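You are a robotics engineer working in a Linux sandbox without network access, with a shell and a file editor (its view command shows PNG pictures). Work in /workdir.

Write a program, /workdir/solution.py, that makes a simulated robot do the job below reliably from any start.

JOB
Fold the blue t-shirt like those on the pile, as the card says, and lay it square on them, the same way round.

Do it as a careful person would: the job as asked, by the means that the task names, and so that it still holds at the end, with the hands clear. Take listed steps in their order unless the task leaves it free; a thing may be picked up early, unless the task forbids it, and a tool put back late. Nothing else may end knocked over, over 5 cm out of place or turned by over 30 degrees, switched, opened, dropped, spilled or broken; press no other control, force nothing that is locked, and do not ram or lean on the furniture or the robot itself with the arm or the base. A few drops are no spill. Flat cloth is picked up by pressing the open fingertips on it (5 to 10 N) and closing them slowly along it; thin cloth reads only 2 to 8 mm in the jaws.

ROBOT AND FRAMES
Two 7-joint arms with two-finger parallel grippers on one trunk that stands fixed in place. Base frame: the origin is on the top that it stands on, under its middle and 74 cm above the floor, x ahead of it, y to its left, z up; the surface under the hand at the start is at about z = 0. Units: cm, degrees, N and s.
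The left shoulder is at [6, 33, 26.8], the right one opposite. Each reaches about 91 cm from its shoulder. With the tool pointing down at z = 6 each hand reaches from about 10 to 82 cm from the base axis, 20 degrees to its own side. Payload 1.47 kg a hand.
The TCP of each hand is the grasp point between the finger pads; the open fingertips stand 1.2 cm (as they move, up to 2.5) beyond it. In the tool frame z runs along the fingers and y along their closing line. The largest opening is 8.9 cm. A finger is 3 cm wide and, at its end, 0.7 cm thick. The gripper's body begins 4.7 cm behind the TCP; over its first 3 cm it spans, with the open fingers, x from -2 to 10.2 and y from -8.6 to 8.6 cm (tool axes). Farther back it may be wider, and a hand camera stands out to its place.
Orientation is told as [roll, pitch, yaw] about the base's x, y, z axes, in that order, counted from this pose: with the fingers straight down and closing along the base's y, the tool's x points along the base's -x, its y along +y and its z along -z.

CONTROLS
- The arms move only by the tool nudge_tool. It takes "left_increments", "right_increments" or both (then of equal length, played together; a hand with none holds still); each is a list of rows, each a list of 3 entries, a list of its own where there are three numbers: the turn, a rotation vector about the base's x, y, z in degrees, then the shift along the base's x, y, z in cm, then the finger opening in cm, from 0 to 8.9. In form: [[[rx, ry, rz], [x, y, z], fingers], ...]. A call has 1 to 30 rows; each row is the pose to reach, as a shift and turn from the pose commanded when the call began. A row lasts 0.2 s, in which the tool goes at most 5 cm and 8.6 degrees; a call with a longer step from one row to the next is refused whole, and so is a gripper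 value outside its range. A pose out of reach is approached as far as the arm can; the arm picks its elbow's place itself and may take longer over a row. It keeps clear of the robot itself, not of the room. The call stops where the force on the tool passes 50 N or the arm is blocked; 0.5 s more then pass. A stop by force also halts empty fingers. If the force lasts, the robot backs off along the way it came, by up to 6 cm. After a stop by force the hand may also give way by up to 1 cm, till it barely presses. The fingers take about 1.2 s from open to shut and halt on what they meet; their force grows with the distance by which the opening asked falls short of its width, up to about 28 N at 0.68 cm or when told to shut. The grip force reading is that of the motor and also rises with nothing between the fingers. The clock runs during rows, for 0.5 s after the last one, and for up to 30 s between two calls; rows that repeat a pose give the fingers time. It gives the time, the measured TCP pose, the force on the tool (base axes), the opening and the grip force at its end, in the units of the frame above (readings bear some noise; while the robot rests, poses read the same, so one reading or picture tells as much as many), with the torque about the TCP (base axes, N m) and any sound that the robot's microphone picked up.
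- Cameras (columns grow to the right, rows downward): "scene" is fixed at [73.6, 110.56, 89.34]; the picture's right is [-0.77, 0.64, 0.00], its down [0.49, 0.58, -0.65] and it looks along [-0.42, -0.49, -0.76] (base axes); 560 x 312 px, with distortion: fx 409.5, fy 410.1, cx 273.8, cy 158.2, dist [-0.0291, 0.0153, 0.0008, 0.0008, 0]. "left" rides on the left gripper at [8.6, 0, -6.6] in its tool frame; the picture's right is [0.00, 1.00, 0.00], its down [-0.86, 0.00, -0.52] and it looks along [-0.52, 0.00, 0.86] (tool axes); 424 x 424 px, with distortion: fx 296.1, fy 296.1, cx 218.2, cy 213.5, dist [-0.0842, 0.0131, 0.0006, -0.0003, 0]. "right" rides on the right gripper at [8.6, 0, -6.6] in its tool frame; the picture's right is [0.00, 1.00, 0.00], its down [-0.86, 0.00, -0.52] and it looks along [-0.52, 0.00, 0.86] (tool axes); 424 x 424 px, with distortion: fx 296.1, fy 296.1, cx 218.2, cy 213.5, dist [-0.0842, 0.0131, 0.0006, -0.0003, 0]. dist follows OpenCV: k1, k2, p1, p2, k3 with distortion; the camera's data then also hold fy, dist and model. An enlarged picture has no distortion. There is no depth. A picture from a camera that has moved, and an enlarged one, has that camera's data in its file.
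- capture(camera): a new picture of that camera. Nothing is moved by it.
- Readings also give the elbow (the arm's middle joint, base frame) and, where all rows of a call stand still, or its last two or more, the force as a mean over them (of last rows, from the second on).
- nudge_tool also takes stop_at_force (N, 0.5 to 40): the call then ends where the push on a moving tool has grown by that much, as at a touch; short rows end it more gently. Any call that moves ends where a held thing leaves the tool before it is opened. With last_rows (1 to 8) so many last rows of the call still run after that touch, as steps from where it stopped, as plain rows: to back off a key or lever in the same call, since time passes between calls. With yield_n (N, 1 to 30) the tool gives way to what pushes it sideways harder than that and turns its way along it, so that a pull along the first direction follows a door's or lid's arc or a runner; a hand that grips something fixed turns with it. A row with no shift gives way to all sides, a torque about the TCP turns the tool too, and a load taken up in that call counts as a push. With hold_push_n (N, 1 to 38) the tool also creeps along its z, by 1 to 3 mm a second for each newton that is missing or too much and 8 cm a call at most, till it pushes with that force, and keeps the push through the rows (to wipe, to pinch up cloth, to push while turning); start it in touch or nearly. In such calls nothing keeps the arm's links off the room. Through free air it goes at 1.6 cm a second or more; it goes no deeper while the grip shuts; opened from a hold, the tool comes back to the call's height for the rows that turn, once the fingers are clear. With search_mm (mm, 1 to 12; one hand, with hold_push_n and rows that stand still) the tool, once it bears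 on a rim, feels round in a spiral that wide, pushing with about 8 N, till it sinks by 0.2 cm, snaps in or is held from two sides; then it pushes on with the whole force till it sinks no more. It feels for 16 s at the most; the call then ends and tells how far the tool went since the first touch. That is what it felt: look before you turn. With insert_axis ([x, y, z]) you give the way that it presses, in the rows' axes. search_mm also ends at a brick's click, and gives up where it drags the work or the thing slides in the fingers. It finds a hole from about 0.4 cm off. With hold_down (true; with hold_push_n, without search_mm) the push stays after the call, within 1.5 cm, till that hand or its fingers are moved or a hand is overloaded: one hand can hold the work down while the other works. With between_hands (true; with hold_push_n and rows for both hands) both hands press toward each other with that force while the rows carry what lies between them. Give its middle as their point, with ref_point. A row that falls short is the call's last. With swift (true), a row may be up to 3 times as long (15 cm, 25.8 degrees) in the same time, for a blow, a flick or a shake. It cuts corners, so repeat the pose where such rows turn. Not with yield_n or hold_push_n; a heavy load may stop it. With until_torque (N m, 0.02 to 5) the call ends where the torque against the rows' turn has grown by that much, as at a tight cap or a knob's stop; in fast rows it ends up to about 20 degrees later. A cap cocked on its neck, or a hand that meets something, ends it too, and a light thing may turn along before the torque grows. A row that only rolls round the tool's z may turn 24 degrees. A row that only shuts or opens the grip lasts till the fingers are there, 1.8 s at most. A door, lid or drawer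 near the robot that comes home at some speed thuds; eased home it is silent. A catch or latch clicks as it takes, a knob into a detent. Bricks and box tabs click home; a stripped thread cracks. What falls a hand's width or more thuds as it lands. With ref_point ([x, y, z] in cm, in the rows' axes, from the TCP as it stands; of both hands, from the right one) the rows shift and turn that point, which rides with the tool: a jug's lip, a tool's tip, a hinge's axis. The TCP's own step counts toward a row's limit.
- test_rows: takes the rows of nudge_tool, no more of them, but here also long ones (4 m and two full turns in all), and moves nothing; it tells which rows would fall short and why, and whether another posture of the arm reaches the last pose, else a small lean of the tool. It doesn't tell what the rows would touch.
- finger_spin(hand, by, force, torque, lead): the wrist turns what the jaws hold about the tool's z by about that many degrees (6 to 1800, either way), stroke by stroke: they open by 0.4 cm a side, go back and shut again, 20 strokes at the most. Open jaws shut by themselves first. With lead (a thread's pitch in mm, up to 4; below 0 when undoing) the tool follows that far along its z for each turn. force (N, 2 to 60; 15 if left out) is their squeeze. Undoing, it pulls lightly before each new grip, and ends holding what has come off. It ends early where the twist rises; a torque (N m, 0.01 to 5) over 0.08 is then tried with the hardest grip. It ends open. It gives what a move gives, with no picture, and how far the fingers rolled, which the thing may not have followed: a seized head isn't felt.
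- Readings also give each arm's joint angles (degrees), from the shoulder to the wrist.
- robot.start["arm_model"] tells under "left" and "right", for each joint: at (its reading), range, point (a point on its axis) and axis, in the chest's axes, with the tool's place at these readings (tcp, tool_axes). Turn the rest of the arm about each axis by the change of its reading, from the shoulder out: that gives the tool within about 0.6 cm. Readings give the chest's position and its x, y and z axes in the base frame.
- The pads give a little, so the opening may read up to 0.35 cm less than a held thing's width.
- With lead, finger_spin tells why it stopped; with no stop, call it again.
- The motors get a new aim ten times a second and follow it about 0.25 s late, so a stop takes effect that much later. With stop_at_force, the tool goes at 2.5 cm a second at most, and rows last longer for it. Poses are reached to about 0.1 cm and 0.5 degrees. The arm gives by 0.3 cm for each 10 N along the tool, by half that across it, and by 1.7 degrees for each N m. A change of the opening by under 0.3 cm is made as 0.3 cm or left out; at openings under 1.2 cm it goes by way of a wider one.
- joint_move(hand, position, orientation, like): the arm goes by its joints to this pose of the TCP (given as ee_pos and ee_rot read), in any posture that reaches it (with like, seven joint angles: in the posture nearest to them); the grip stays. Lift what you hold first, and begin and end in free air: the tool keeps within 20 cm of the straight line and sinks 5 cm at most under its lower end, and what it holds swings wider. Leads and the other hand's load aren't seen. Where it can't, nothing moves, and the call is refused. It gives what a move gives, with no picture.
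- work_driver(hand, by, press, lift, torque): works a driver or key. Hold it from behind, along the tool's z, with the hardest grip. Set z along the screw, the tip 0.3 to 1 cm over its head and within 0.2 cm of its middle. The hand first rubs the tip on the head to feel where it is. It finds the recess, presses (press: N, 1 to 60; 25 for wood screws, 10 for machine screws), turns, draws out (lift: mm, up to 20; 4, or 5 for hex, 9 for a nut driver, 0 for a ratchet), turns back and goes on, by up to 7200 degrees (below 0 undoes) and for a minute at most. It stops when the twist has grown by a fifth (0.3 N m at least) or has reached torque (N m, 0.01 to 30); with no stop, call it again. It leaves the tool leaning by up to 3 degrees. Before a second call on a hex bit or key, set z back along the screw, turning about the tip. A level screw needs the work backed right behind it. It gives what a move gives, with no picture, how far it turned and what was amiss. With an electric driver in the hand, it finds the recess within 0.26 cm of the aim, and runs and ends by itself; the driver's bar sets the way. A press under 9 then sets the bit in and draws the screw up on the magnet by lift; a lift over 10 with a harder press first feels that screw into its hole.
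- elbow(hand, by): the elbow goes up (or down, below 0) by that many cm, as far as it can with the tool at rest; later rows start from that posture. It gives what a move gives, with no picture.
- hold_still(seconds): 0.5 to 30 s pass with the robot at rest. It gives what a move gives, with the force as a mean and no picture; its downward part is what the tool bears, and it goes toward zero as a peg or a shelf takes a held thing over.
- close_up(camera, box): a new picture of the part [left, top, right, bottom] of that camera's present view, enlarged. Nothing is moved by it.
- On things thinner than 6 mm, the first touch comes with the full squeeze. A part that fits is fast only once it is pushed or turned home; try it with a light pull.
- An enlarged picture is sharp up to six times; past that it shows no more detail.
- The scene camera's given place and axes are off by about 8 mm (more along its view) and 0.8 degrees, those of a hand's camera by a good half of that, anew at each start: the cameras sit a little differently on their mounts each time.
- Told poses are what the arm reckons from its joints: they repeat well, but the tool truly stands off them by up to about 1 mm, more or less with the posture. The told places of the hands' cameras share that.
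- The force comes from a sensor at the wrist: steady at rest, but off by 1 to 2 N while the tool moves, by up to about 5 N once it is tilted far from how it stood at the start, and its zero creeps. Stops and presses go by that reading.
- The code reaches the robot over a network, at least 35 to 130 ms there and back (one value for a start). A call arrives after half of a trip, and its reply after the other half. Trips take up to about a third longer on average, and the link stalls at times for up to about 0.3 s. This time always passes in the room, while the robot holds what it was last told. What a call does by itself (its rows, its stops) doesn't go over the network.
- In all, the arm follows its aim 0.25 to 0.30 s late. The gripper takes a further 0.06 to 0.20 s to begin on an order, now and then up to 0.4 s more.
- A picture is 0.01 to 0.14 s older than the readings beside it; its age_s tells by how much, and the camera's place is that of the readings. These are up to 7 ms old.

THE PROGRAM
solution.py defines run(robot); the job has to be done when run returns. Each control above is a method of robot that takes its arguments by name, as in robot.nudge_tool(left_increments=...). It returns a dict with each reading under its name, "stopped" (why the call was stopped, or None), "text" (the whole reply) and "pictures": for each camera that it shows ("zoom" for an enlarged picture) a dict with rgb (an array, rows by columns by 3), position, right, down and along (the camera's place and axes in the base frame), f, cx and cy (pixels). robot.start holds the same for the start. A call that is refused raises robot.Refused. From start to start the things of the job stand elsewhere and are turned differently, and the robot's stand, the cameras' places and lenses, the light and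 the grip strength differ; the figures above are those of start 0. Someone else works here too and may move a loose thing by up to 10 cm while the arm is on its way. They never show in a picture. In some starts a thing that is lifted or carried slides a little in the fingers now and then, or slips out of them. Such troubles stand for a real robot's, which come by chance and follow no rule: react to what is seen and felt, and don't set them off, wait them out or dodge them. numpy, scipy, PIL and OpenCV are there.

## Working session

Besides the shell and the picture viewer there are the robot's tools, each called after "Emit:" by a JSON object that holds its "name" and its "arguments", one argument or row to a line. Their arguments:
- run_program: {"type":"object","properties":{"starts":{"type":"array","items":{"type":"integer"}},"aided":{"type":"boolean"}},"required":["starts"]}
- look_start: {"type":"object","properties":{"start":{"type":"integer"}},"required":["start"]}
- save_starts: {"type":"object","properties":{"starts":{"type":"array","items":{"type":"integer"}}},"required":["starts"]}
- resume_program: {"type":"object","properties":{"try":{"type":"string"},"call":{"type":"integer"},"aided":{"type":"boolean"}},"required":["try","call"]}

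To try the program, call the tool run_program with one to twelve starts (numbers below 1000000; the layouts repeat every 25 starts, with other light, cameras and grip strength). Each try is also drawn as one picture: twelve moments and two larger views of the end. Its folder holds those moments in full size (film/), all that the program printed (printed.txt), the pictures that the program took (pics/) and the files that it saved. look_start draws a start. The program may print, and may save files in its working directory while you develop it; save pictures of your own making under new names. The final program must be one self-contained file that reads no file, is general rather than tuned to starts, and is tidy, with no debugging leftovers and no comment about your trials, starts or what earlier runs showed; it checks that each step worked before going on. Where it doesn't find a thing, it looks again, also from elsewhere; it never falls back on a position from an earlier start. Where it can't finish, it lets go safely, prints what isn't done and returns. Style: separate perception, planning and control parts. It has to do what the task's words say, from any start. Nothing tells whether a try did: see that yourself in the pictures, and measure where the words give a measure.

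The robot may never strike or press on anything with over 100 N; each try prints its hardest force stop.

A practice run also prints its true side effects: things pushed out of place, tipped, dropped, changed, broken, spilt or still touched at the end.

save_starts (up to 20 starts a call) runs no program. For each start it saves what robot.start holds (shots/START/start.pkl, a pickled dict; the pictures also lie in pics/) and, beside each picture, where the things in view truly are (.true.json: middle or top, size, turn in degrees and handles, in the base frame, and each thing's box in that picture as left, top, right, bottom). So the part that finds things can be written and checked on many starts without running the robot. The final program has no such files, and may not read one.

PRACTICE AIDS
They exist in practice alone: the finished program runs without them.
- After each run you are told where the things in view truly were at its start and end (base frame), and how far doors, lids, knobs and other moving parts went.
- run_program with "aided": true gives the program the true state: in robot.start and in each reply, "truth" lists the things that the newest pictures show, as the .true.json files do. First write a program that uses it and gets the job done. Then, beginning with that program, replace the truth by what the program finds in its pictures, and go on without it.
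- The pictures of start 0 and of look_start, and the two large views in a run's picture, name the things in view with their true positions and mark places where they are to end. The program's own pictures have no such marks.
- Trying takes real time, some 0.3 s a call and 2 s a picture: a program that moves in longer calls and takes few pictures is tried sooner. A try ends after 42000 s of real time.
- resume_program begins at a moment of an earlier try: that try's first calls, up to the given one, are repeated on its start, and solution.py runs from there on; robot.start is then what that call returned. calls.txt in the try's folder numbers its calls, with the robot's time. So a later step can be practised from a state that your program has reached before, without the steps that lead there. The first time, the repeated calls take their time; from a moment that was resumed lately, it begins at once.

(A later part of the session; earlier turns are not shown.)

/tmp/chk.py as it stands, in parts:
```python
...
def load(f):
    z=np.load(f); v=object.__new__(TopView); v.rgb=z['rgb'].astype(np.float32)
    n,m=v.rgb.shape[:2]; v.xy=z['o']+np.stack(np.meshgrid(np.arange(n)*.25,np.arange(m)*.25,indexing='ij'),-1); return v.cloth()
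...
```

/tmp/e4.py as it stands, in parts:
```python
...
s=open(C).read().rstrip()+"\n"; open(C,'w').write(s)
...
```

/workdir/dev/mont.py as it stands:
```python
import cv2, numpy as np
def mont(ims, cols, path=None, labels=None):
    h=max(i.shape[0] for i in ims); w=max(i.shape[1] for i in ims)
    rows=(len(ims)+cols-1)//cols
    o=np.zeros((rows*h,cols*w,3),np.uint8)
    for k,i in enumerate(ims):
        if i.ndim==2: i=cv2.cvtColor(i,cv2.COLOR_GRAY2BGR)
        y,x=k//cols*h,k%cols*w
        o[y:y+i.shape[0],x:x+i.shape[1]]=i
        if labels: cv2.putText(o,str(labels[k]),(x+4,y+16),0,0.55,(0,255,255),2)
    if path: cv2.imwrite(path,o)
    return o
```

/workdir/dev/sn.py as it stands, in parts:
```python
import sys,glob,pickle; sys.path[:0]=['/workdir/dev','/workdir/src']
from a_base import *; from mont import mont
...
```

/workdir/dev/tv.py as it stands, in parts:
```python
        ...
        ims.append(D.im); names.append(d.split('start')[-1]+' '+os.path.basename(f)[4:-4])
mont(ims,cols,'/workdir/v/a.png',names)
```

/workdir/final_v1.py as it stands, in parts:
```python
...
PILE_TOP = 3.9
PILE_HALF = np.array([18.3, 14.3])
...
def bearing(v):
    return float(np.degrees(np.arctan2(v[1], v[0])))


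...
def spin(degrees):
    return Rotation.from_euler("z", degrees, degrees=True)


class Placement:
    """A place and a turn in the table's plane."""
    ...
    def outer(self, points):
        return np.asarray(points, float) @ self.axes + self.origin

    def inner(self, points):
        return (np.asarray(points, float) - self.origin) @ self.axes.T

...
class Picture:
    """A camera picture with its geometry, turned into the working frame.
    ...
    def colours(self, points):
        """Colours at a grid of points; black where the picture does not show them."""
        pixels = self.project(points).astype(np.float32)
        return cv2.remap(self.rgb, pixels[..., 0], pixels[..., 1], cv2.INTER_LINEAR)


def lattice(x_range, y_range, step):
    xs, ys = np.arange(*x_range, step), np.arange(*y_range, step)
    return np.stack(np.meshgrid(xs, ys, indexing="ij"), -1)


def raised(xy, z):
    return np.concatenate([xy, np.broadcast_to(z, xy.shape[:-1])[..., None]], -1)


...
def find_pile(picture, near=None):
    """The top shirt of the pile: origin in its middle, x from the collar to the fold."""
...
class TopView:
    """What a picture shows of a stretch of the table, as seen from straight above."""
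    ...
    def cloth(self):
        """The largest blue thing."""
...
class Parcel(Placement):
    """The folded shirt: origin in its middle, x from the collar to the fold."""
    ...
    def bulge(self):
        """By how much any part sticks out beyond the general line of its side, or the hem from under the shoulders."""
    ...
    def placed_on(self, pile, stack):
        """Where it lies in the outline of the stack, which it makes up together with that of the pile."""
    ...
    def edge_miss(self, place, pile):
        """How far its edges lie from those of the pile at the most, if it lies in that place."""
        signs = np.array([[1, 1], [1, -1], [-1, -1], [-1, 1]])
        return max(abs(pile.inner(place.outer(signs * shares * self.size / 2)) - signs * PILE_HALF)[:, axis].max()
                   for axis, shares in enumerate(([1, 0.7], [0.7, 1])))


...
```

Emit:
{"name": "run_program", "arguments": {
  "starts": [602,604,607,609,614,615,617,620,621,622,623,624],
  "aided": false
}}

```text
start 602: the program ran to its end; ended at 652 s after 236 calls; force stops 0; side effects: none; picture: runs/043_start602/film.png
truly, at the start (base frame, cm): blue t-shirt middle [25.6, 6.5, 4.3], its own corners (two of the hem, then the upper outer ends) [[27.7, 3.4, 0.3], [25.6, -1.6, 0.2], [17.2, 8.7, 0.1], [33.3, 17.6, 0.1]], the middle of its top edge [26.2, 6.6, 0.9], 13% lying open; folding card middle [36.4, 54.6, 10.7], turned 48.0 degrees; folded blue t-shirt middle [61.4, 30.6, 2.9], turned 46.0 degrees; folded blue t-shirt middle [60.6, 32.4, 0.9], turned 44.0 degrees
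truly, at the end (base frame, cm): blue t-shirt middle [62.9, 29.5, 5.2], its own corners (two of the hem, then the upper outer ends) [[49.9, 32.8, 4.7], [60.0, 41.9, 5.2], [67.9, 33.9, 5.4], [51.4, 29.4, 4.8]], the middle of its top edge [51.4, 42.7, 4.1], 30% lying open; folding card middle [36.4, 54.6, 10.7], turned 48.0 degrees

start 604: the program ran to its end; ended at 452 s after 161 calls; force stops 0; side effects: none; picture: runs/043_start604/film.png
truly, at the start (base frame, cm): blue t-shirt middle [40.9, 22.6, 4.3], its own corners (two of the hem, then the upper outer ends) [[44.3, 21.0, 0.3], [45.1, 15.7, 0.2], [32.6, 19.9, 0.1], [41.4, 36.0, 0.1]], the middle of its top edge [41.3, 22.9, 0.9], 13% lying open; folding card middle [47.7, 75.1, 10.7], turned 56.0 degrees
truly, at the end (base frame, cm): blue t-shirt middle [71.6, 46.3, 5.1], its own corners (two of the hem, then the upper outer ends) [[57.4, 50.1, 4.9], [67.0, 58.7, 5.5], [75.1, 52.2, 4.8], [68.1, 54.2, 6.1]], the middle of its top edge [59.3, 59.7, 4.1], 30% lying open

start 607: the program ran to its end; ended at 458 s after 172 calls; force stops 0; side effects: none; picture: runs/043_start607/film.png
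truly, at the start (base frame, cm): blue t-shirt middle [32.3, 11.5, 4.3], its own corners (two of the hem, then the upper outer ends) [[34.5, 8.4, 0.3], [32.7, 3.3, 0.2], [23.7, 13.0, 0.1], [39.1, 23.0, 0.1]], the middle of its top edge [32.8, 11.6, 0.9], 13% lying open; folded blue t-shirt middle [58.0, 31.1, 2.9], turned 40.0 degrees; folded blue t-shirt middle [57.9, 33.3, 0.9], turned 38.0 degrees; folding card middle [39.5, 62.0, 10.7], turned 54.0 degrees
truly, at the end (base frame, cm): blue t-shirt middle [60.6, 28.8, 5.0], its own corners (two of the hem, then the upper outer ends) [[48.5, 31.1, 4.9], [57.1, 39.2, 5.1], [61.4, 35.1, 4.7], [56.2, 37.5, 6.5]], the middle of its top edge [48.4, 42.7, 4.1], 31% lying open

start 609: the program ran to its end; ended at 472 s after 175 calls; force stops 0; side effects: none; picture: runs/043_start609/film.png
truly, at the start (base frame, cm): blue t-shirt middle [31.0, 7.6, 4.3], its own corners (two of the hem, then the upper outer ends) [[34.3, 6.0, 0.3], [35.2, 0.6, 0.2], [22.6, 5.0, 0.1], [31.7, 21.0, 0.1]], the middle of its top edge [31.4, 7.9, 0.9], 13% lying open; folding card middle [29.1, 54.8, 10.7], turned 35.0 degrees; folded blue t-shirt middle [54.3, 31.0, 2.9], turned 47.0 degrees; folded blue t-shirt middle [53.5, 32.7, 0.9], turned 44.0 degrees
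truly, at the end (base frame, cm): blue t-shirt middle [55.2, 29.2, 5.1], its own corners (two of the hem, then the upper outer ends) [[41.1, 33.0, 4.9], [53.7, 43.6, 5.3], [53.3, 34.2, 4.4], [51.5, 37.0, 5.8]], the middle of its top edge [44.0, 43.4, 4.1], 30% lying open

start 614: the program ran to its end; ended at 427 s after 164 calls; force stops 0; side effects: none; picture: runs/043_start614/film.png
truly, at the start (base frame, cm): blue t-shirt middle [31.9, 9.0, 4.3], its own corners (two of the hem, then the upper outer ends) [[35.6, 8.0, 0.3], [37.2, 2.9, 0.2], [24.2, 5.1, 0.1], [30.4, 22.4, 0.1]], the middle of its top edge [32.3, 9.4, 0.9], 14% lying open; folding card middle [32.1, 62.8, 10.7], turned 52.0 degrees; folded blue t-shirt middle [58.4, 38.4, 2.9], turned 44.0 degrees; folded blue t-shirt middle [57.8, 40.3, 0.9], turned 42.0 degrees
truly, at the end (base frame, cm): blue t-shirt middle [60.5, 37.7, 5.1], its own corners (two of the hem, then the upper outer ends) [[46.9, 39.7, 4.8], [55.8, 46.8, 5.2], [66.7, 49.2, 5.9], [56.7, 45.6, 5.0]], the middle of its top edge [47.5, 50.0, 4.1], 30% lying open

start 615: the program ran to its end; ended at 2060 s after 710 calls; force stops 0; side effects: none; picture: runs/043_start615/film.png
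truly, at the start (base frame, cm): blue t-shirt middle [31.5, 22.6, 4.3], its own corners (two of the hem, then the upper outer ends) [[35.2, 22.5, 0.3], [38.2, 18.1, 0.2], [25.1, 16.6, 0.1], [26.3, 35.0, 0.1]], the middle of its top edge [31.7, 23.1, 0.9], 13% lying open; folded blue t-shirt middle [27.6, 55.9, 2.9], turned 89.0 degrees; folded blue t-shirt middle [25.9, 56.8, 0.9], turned 87.0 degrees
truly, at the end (base frame, cm): blue t-shirt middle [30.2, 11.3, 2.8], its own corners (two of the hem, then the upper outer ends) [[33.9, 27.5, 7.3], [38.1, 19.2, 0.1], [25.8, -6.6, 0.5], [24.9, 7.8, 3.0]], the middle of its top edge [26.0, 8.5, 0.1], 20% lying open
Attempt 1 failed: the shirt is not folded neatly and to size.
Attempt 2 failed: the shirt does not come untangled.
Attempt 3 failed: the shirt does not come to lie flat on its front.
Attempt 4 failed: stopped in row 11 (right hand): the held thing left the tool; the commanded pose is now the measured one.
Attempt 5 failed: the shirt slipped out while it was spread.
Not done: the shirt does not lie neatly folded on the pile (time is up).

start 617: the program ran to its end; ended at 1147 s after 410 calls; force stops 0; side effects: none; picture: runs/043_start617/film.png
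truly, at the start (base frame, cm): blue t-shirt middle [29.8, 15.1, 4.3], its own corners (two of the hem, then the upper outer ends) [[32.5, 12.6, 0.3], [31.6, 7.2, 0.2], [21.1, 15.3, 0.1], [34.6, 27.7, 0.1]], the middle of its top edge [30.3, 15.3, 0.9], 13% lying open; folding card middle [38.5, 67.6, 10.7], turned 44.0 degrees; folded blue t-shirt middle [60.4, 41.6, 2.9], turned 41.0 degrees; folded blue t-shirt middle [60.2, 43.7, 0.9], turned 39.0 degrees
truly, at the end (base frame, cm): blue t-shirt middle [61.7, 41.5, 5.0], its own corners (two of the hem, then the upper outer ends) [[50.7, 47.2, 4.6], [55.5, 54.9, 4.9], [63.7, 48.6, 4.9], [56.9, 48.8, 5.5]], the middle of its top edge [48.0, 52.8, 4.1], 30% lying open
Attempt 1 failed: the shirt does not lie square on the pile.

start 620: the program ran to its end; ended at 515 s after 179 calls; force stops 0; side effects: none; picture: runs/043_start620/film.png
truly, at the start (base frame, cm): blue t-shirt middle [29.5, 4.2, 4.3], its own corners (two of the hem, then the upper outer ends) [[32.8, 2.2, 0.3], [33.0, -3.2, 0.2], [21.0, 2.5, 0.1], [31.7, 17.5, 0.1]], the middle of its top edge [30.0, 4.5, 0.9], 13% lying open; folded blue t-shirt middle [58.5, 32.7, 2.9], turned 43.0 degrees
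truly, at the end (base frame, cm): blue t-shirt middle [60.3, 32.1, 5.1], its own corners (two of the hem, then the upper outer ends) [[47.1, 35.0, 4.6], [55.5, 44.7, 5.0], [59.7, 38.5, 4.4], [56.3, 40.1, 6.3]], the middle of its top edge [47.3, 44.2, 4.1], 29% lying open

start 621: the program ran to its end; ended at 427 s after 158 calls; force stops 0; side effects: none; picture: runs/043_start621/film.png
truly, at the start (base frame, cm): blue t-shirt middle [34.6, 24.1, 4.3], its own corners (two of the hem, then the upper outer ends) [[38.2, 22.8, 0.3], [39.6, 17.6, 0.2], [26.6, 20.6, 0.1], [33.9, 37.5, 0.1]], the middle of its top edge [35.0, 24.5, 0.9], 14% lying open; folding card middle [42.4, 73.3, 10.7], turned 47.0 degrees; folded blue t-shirt middle [64.0, 46.1, 2.9], turned 42.0 degrees; folded blue t-shirt middle [63.7, 48.2, 0.9], turned 40.0 degrees
truly, at the end (base frame, cm): blue t-shirt middle [65.4, 45.4, 5.0], its own corners (two of the hem, then the upper outer ends) [[52.3, 46.5, 4.9], [58.9, 55.4, 4.9], [65.6, 54.3, 5.6], [61.0, 53.0, 6.5]], the middle of its top edge [51.0, 55.7, 4.1], 29% lying open

start 622: the program ran to its end; ended at 498 s after 178 calls; force stops 0; side effects: none; picture: runs/043_start622/film.png
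truly, at the start (base frame, cm): blue t-shirt middle [39.9, 8.0, 4.3], its own corners (two of the hem, then the upper outer ends) [[42.4, 5.1, 0.3], [40.9, -0.1, 0.2], [31.3, 9.0, 0.1], [46.0, 20.0, 0.1]], the middle of its top edge [40.5, 8.1, 0.9], 13% lying open; folding card middle [46.5, 65.5, 10.7], turned 45.0 degrees; folded blue t-shirt middle [64.7, 37.1, 2.9], turned 54.0 degrees; folded blue t-shirt middle [63.3, 37.9, 0.9], turned 52.0 degrees
truly, at the end (base frame, cm): blue t-shirt middle [65.4, 37.8, 5.0], its own corners (two of the hem, then the upper outer ends) [[51.7, 40.1, 4.8], [59.1, 48.5, 4.5], [67.5, 46.9, 4.8], [61.6, 44.8, 5.8]], the middle of its top edge [51.3, 49.3, 4.1], 30% lying open

start 623: the program ran to its end; ended at 477 s after 172 calls; force stops 0; side effects: none; picture: runs/043_start623/film.png
truly, at the start (base frame, cm): blue t-shirt middle [34.0, 16.5, 4.3], its own corners (two of the hem, then the upper outer ends) [[37.5, 17.9, 0.3], [42.0, 15.0, 0.2], [30.4, 8.6, 0.1], [24.4, 26.0, 0.1]], the middle of its top edge [34.0, 17.0, 0.9], 13% lying open; folded blue t-shirt middle [34.6, 48.1, 2.9], turned 94.0 degrees; folded blue t-shirt middle [33.0, 48.3, 0.9], turned 92.0 degrees
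truly, at the end (base frame, cm): blue t-shirt middle [36.2, 48.1, 5.1], its own corners (two of the hem, then the upper outer ends) [[26.0, 41.7, 4.9], [25.6, 55.2, 4.9], [31.2, 58.7, 4.9], [27.5, 50.3, 5.6]], the middle of its top edge [17.7, 46.5, 4.1], 31% lying open

start 624: the program ran to its end; ended at 716 s after 259 calls; force stops 0; side effects: none; picture: runs/043_start624/film.png
truly, at the start (base frame, cm): blue t-shirt middle [30.5, 7.3, 4.3], its own corners (two of the hem, then the upper outer ends) [[33.8, 5.5, 0.3], [34.2, 0.1, 0.2], [22.1, 5.4, 0.1], [32.2, 20.7, 0.1]], the middle of its top edge [31.0, 7.7, 0.9], 13% lying open; folded blue t-shirt middle [55.7, 35.6, 2.9], turned 45.0 degrees; folded blue t-shirt middle [55.1, 37.4, 0.9], turned 42.0 degrees; folding card middle [35.7, 61.9, 10.7], turned 44.0 degrees
truly, at the end (base frame, cm): blue t-shirt middle [56.6, 36.9, 5.1], its own corners (two of the hem, then the upper outer ends) [[42.5, 41.4, 4.6], [49.8, 50.5, 4.9], [59.8, 43.5, 5.9], [54.3, 43.3, 6.3]], the middle of its top edge [42.5, 46.9, 4.1], 28% lying open
Attempt 1 failed: the shirt slipped out while it was spread.
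```

```bash
cd /workdir; mkdir -p keep; for d in runs/043*; do mkdir -p keep/$(basename $d); cp -r $d/pics $d/film $d/film.png $d/calls.txt keep/$(basename $d)/; done; python - <<'E'
import sys,glob,cv2
sys.path.insert(0,'dev')
from mont import mont
ds=sorted(glob.glob('keep/043*'))
fs=[sorted(glob.glob(d+'/pics/*_left.png'))[-1] for d in ds]
mont([cv2.convertScaleAbs(cv2.imread(f),alpha=1.2) for f in fs],4,'/workdir/v/b.png',[f[14:17]+' '+f[-12:-4] for f in fs])
E
cat keep/043_start607/pics/$(ls keep/043_start607/pics | grep left.json | tail -1)
```

```text
{"position": [62.56, 26.89, 61.34], "right": [-0.7056, -0.7086, -0.0023], "down": [-0.6909, 0.6873, 0.2239], "along": [-0.157, 0.1596, -0.9746], "f": 296.1, "cx": 218.2, "cy": 213.5, "fy": 296.1, "dist": [-0.0842, 0.0131, 0.0006, -0.0003, 0], "model": "radial", "age_s": 0.039}
```

View /workdir/v/b.png

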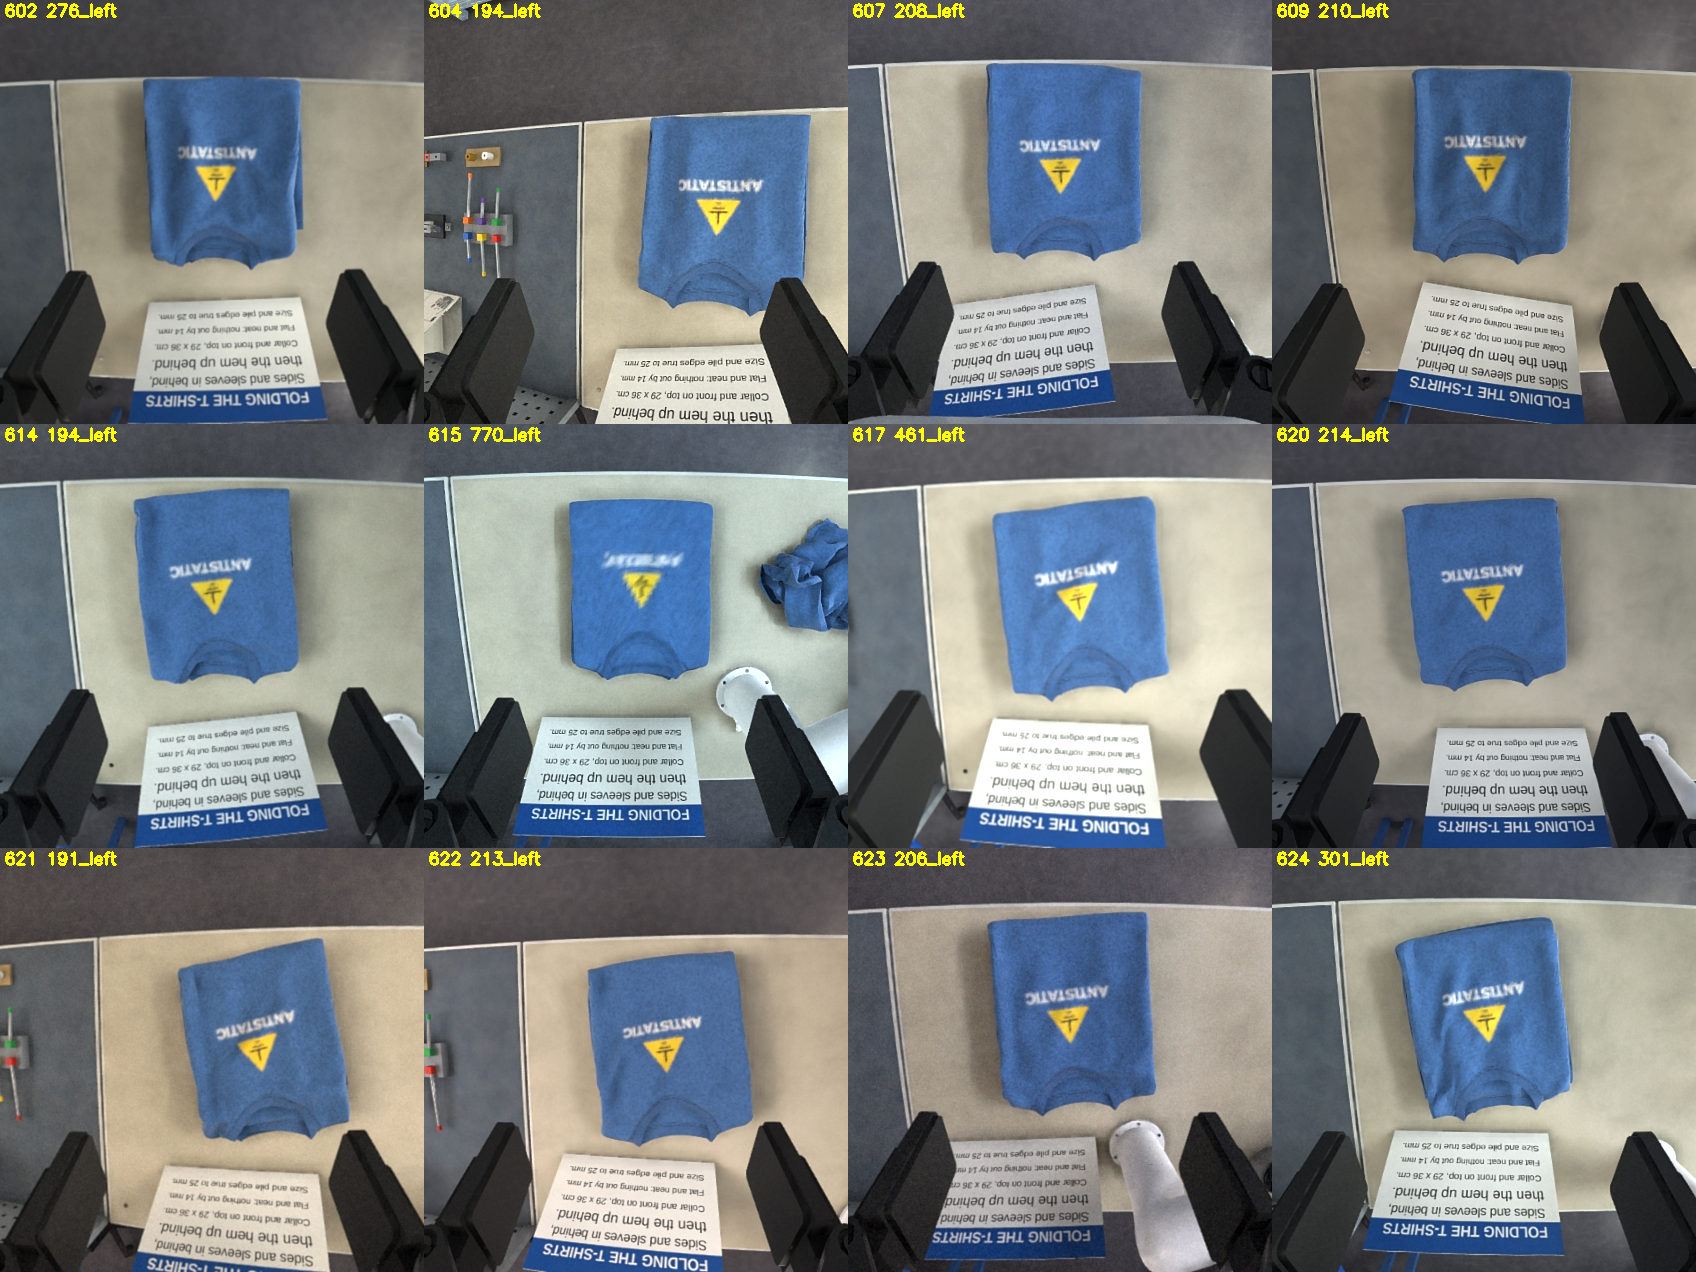

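```bash
cd /workdir; cat > dev/meas.py <<'E'
import sys,glob,json,cv2,numpy as np
sys.path.insert(0,'/workdir/dev')
from mont import mont
exec(open('/workdir/final_v1.py').read())
def pic(f,rot=None):
    d=json.load(open(f[:-4]+'.json')); d['rgb']=cv2.imread(f)[...,::-1]
    if rot is None: rot=spin(-(bearing(d['right'])+90))
    return Picture(d,rot),rot
ims=[];names=[]
for d in sorted(glob.glob(sys.argv[1])):
    fs=sorted(glob.glob(d+'/pics/*_left.png')); _,rot=pic(fs[-1])
    P=[pic(f,rot)[0] for f in fs[-12:]]; z=np.array([p.position[2] for p in P]); z=z-z[-1]
    st=[i for i in range(len(P)) if abs(z[i]-2)<0.8]
    pa=[i for i in range(len(P)) if z[i]<-1.2]
    try:
        bare,top=P[st[-2]],P[st[-1]]; pp=P[max(i for i in pa if i<st[-2])]
        pile=find_pile(bare,bare.position[:2]); edge=pile.origin[0]+24
        pile=Placement(pile.origin,pile.angle)
        par=Parcel(TopView(pp,edge,(pp.position[1]-30,pp.position[1]+22),1.5).cloth())
        rng=pile.origin[1]+np.array([-26,26])
        b=TopView(bare,edge,rng,PILE_TOP).cloth(); s=TopView(top,edge,rng,PILE_TOP+1.2).cloth()
        pl=par.placed_on(b,s)
        print(d[-3:],'size',par.size.round(1),'bulge %.1f'%par.bulge(),'offset',pile.inner(pl.origin).round(1),'turn %.1f'%(pl.angle-pile.angle),'edge miss %.1f'%par.edge_miss(pl,pile),'overhang %.1f'%(abs(pile.inner(s.rim))-PILE_HALF).max())
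        g=lattice((-23,23),(-20,20),0.1)
        im=np.clip(top.colours(raised(pile.outer(g),PILE_TOP+1.2))[...,::-1]*1.35,0,255).astype(np.uint8).copy()
        for m,c in((0,(0,255,0)),(2.5,(0,0,255)),(-2.5,(0,0,255))):
            h=PILE_HALF+m; cv2.rectangle(im,(int(200-h[1]*10),int(230-h[0]*10)),(int(200+h[1]*10),int(230+h[0]*10)),c,1)
        ims.append(im); names.append(d[-3:])
    except Exception as e: print(d[-3:],'--',repr(e),z.round(1))
mont(ims,4,'/workdir/v/a.png',names)
E
python dev/meas.py 'keep/043*'
```

```text
602 -- Trouble('the folded shirt does not show its front') [ 5.9  5.7  5.8 -2.1 -1.5  8.2 -0.2 -0.1  1.9  1.8 -0.1  0. ]
604 size [36.9 23.1] bulge 1.0 offset [0.8 3.4] turn -3.7 edge miss 7.1 overhang 1.1
607 size [37.2 27.8] bulge 0.2 offset [0.5 0.3] turn -2.2 edge miss 1.2 overhang 0.9
609 size [36.3 28.9] bulge 0.2 offset [ 0.5 -0.4] turn 1.9 edge miss 1.0 overhang 1.2
614 size [37.2 28.4] bulge 0.5 offset [0.3 0.6] turn 0.5 edge miss 0.8 overhang 0.8
615 -- IndexError('list index out of range') [ 5.3 -4.   5.4  5.4  5.4  5.3  5.4  5.4  5.3  5.4  0.1  0. ]
617 -- Trouble('the folded shirt does not show its front') [ 5.6  5.7  5.8  5.6 -2.3 -1.2  7.9 -0.2  1.8  1.8 -0.2  0. ]
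620 size [35.2 28.2] bulge 0.2 offset [-0.3  0.6] turn -2.6 edge miss 1.5 overhang 1.1
621 -- Trouble('the folded shirt does not show its front') [ 5.7  5.5  5.6  5.6  5.6 -2.4 -1.4 -0.3  1.6  1.7 -0.3  0. ]
622 -- Trouble('the folded shirt does not show its front') [ 5.5  5.4  5.4 -2.5 -1.6  7.7 -0.4 -0.5  1.6  1.5 -0.4  0. ]
623 size [36.8 29. ] bulge 1.0 offset [ 0.2 -0.9] turn 0.9 edge miss 1.3 overhang 1.7
624 size [34.8 29. ] bulge 0.8 offset [-0.5  1. ] turn -1.1 edge miss 1.6 overhang 1.5
```

View /workdir/v/a.png

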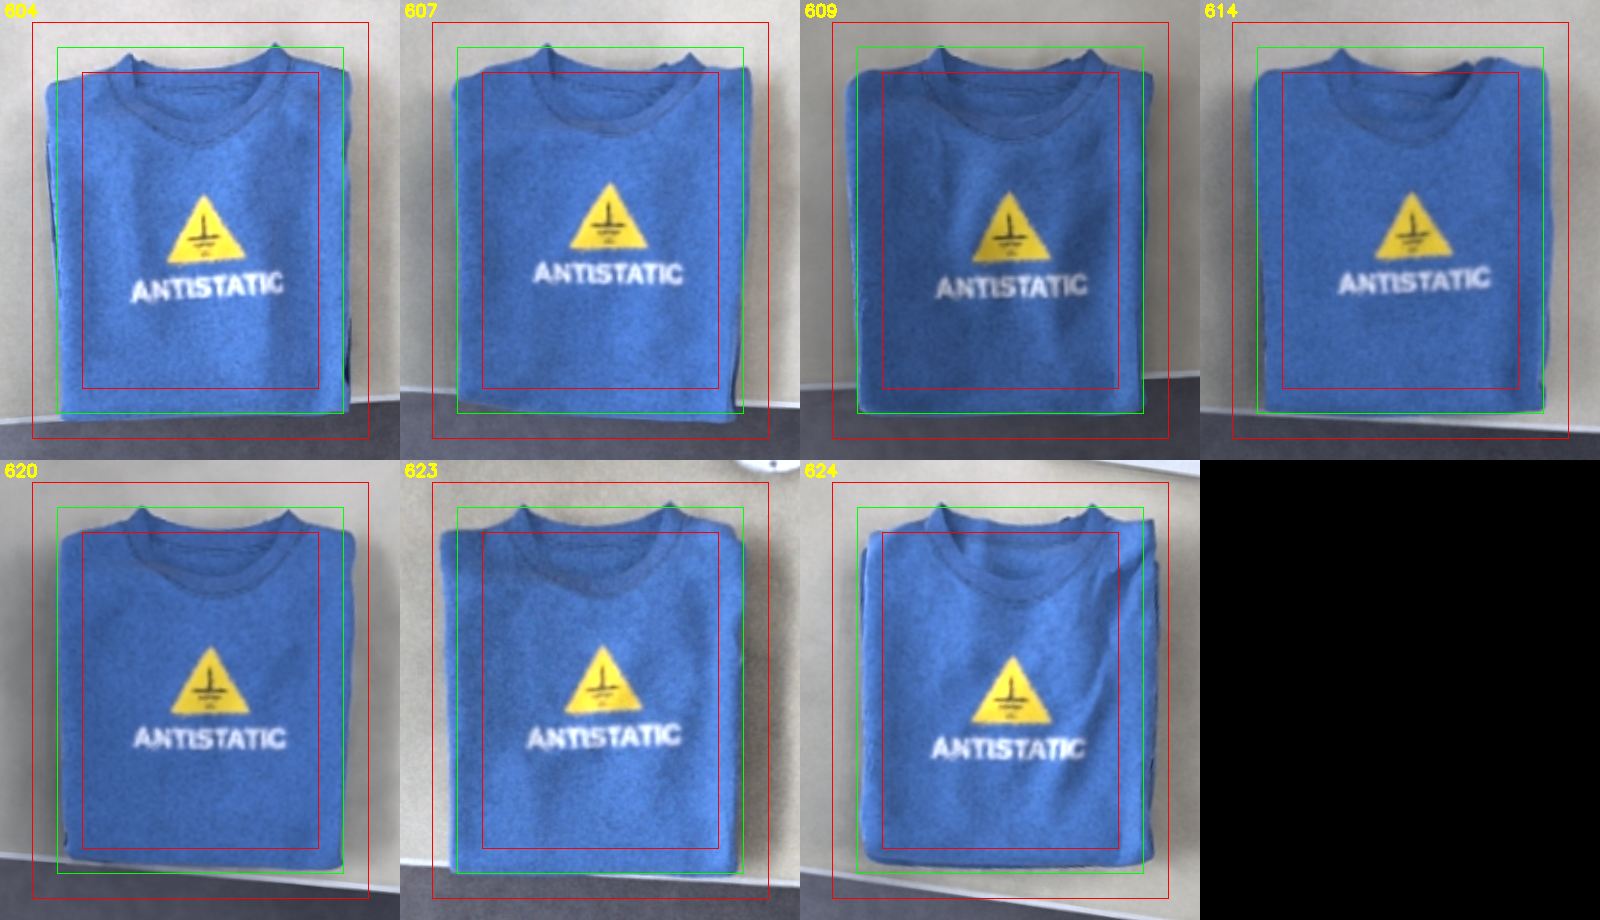

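```bash
cd /workdir; sed -i 's/pp=P\[max(i for i in pa if i<st\[-2\])\]/pp=P[max(i for i in pa if i<st[-2] and abs(z[i]-z[st[-2]]+4)<0.35)]/' dev/meas.py; python dev/meas.py 'keep/043*'
```

```text
602 size [36.2 28.1] bulge 0.8 offset [ 0.3 -0.4] turn 1.8 edge miss 1.0 overhang 1.2
604 size [36.6 28.8] bulge 0.2 offset [0.4 0.5] turn -0.5 edge miss 0.7 overhang 1.1
607 size [37.2 27.8] bulge 0.2 offset [0.5 0.3] turn -2.2 edge miss 1.2 overhang 0.9
609 size [36.3 28.9] bulge 0.2 offset [ 0.5 -0.4] turn 1.9 edge miss 1.0 overhang 1.2
614 size [37.2 28.4] bulge 0.5 offset [0.3 0.6] turn 0.5 edge miss 0.8 overhang 0.8
615 -- IndexError('list index out of range') [ 5.3 -4.   5.4  5.4  5.4  5.3  5.4  5.4  5.3  5.4  0.1  0. ]
617 size [36.6 30.2] bulge 0.2 offset [0.3 0.5] turn 0.6 edge miss 1.5 overhang 1.8
620 size [35.2 28.2] bulge 0.2 offset [-0.3  0.6] turn -2.6 edge miss 1.5 overhang 1.1
621 size [37.  28.3] bulge 0.5 offset [ 0.8 -0.3] turn 2.1 edge miss 1.3 overhang 1.0
622 size [36.3 29.3] bulge 0.3 offset [-0.2  0.5] turn -2.1 edge miss 1.2 overhang 1.5
623 -- ValueError('max() iterable argument is empty') [ 6.1  6.1  6.   6.   6.1 -1.5  0.1  0.2  2.1  2.2  0.1  0. ]
624 size [34.8 29. ] bulge 0.8 offset [-0.5  1. ] turn -1.1 edge miss 1.6 overhang 1.5
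```

View /workdir/v/a.png

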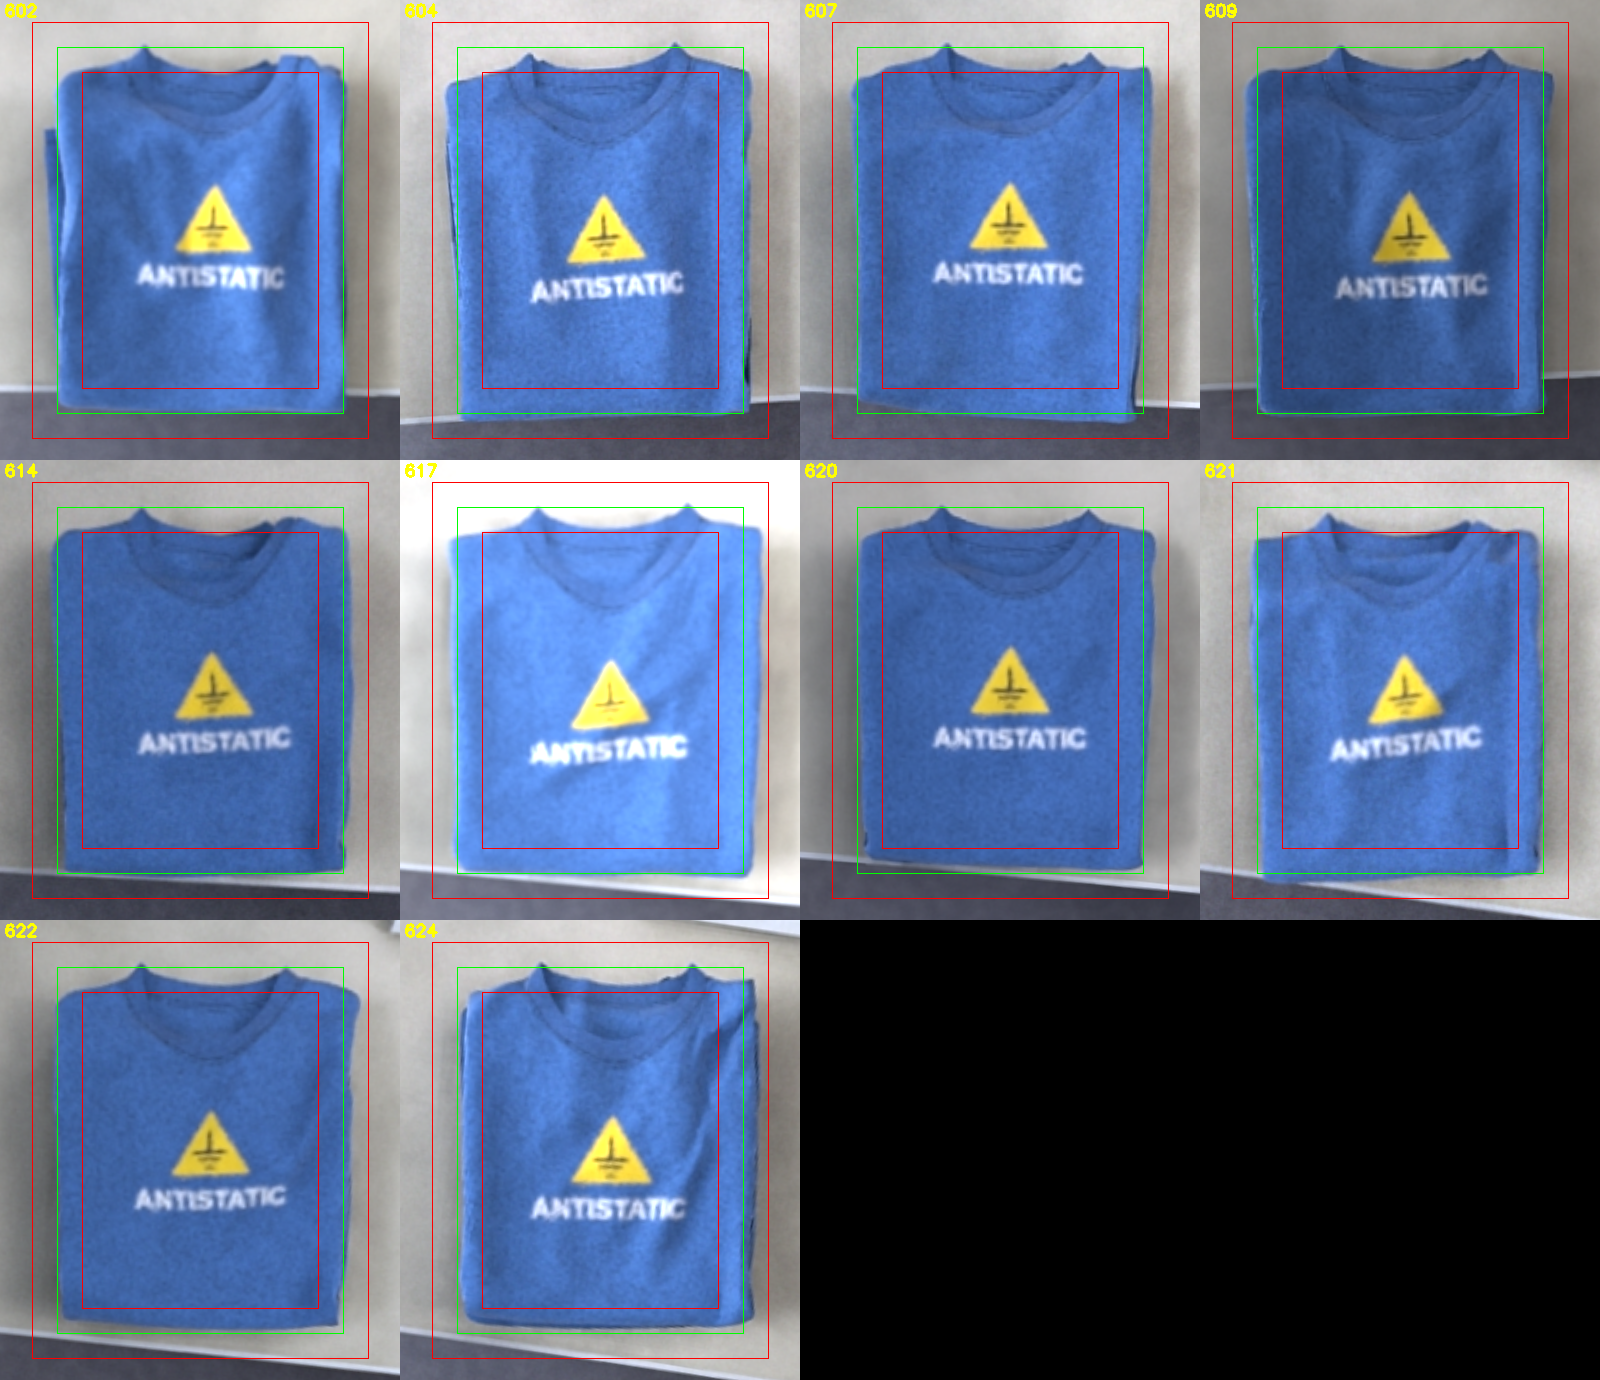

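```bash
cd /workdir; python - <<'E'
import sys,glob,cv2,json
sys.path.insert(0,'dev')
from mont import mont
fs=[f for f in sorted(glob.glob('keep/043_start615/pics/*.png')) if 'scene' not in f][8:]
print(len(fs))
mont([cv2.resize(cv2.convertScaleAbs(cv2.imread(f)[20:320],alpha=1.2),(254,180)) for f in fs],8,'/workdir/v/b.png',[f.split('/')[-1][:5] for f in fs])
E
grep -v -E "nudge_tool$|capture$|joint_move$" keep/043_start615/calls.txt | head; cat runs/043_start615/printed.txt
```

```text
72
Attempt 1 failed: the shirt is not folded neatly and to size.
Attempt 2 failed: the shirt does not come untangled.
Attempt 3 failed: the shirt does not come to lie flat on its front.
Attempt 4 failed: stopped in row 11 (right hand): the held thing left the tool; the commanded pose is now the measured one.
Attempt 5 failed: the shirt slipped out while it was spread.
Not done: the shirt does not lie neatly folded on the pile (time is up).
```

View /workdir/v/b.png

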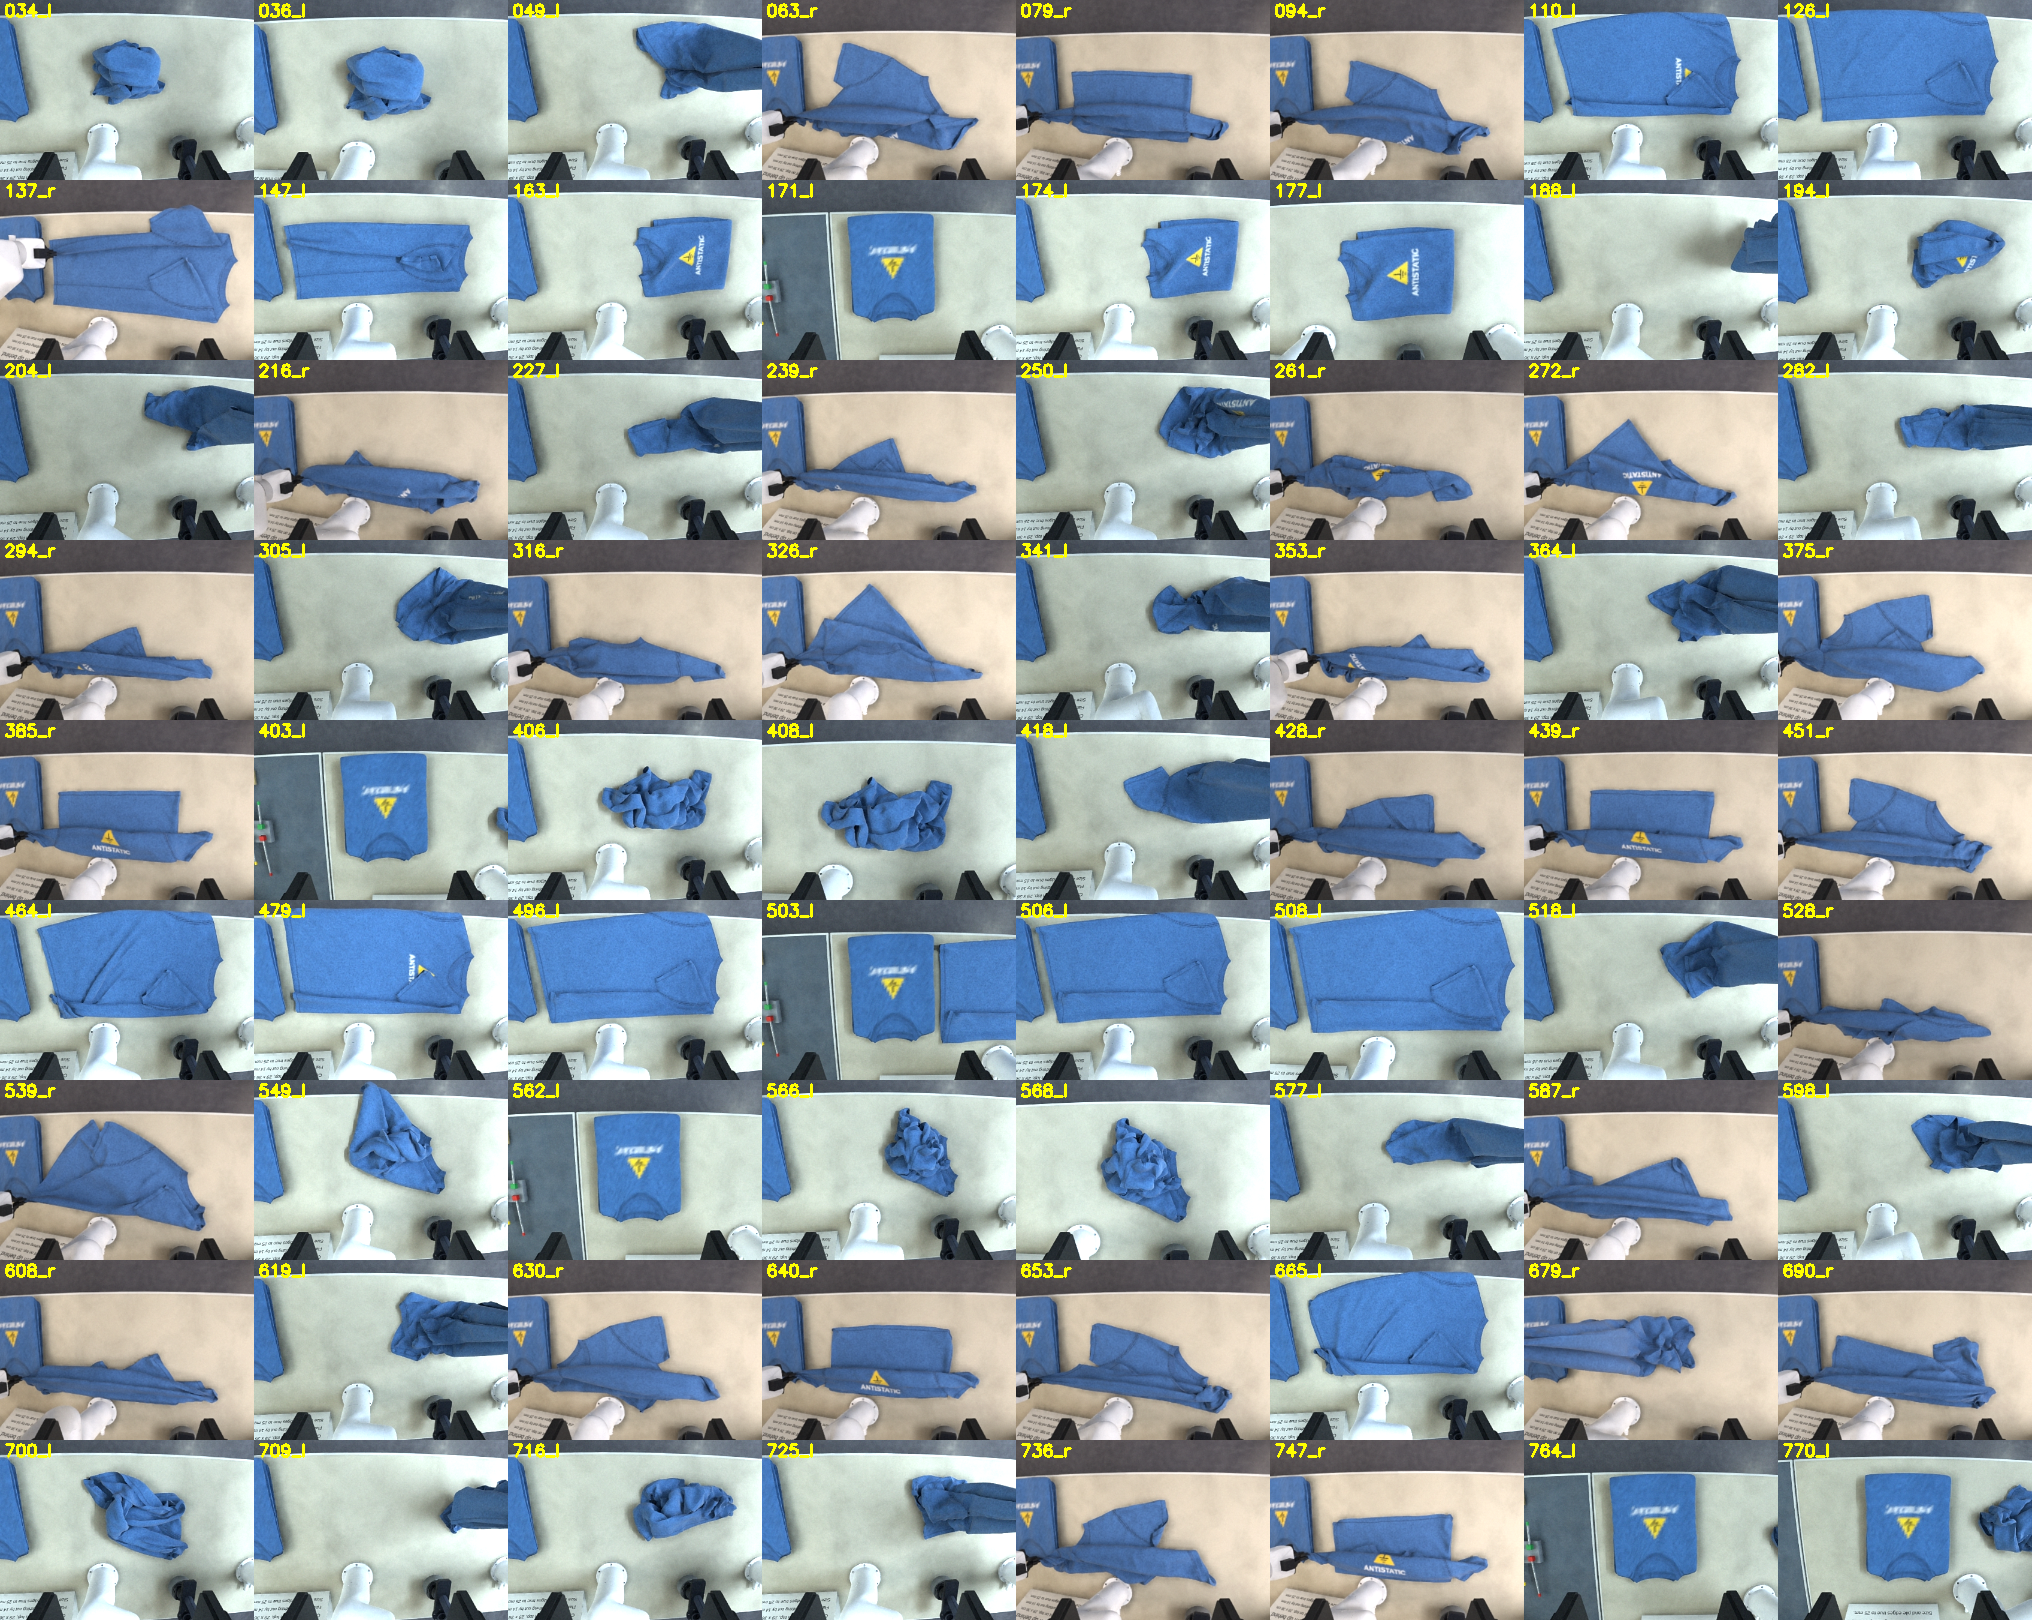

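```bash
cd /workdir; cmp solution.py runs/043_start624/solution.py && echo identical; python - <<'E'
import sys,glob,cv2,json
sys.path.insert(0,'dev')
from mont import mont
fs=sorted(glob.glob('keep/043_start617/pics/*_left.png'))
z=[json.load(open(f[:-4]+'.json'))['position'][2] for f in fs]
fs=[f for f,h in zip(fs,z) if abs(h-z[-1]-1.9)<0.5]
mont([cv2.imread(f) for f in fs],5,'/workdir/v/b.png',[f.split('/')[-1][:5] for f in fs])
E
```

```text
identical
```

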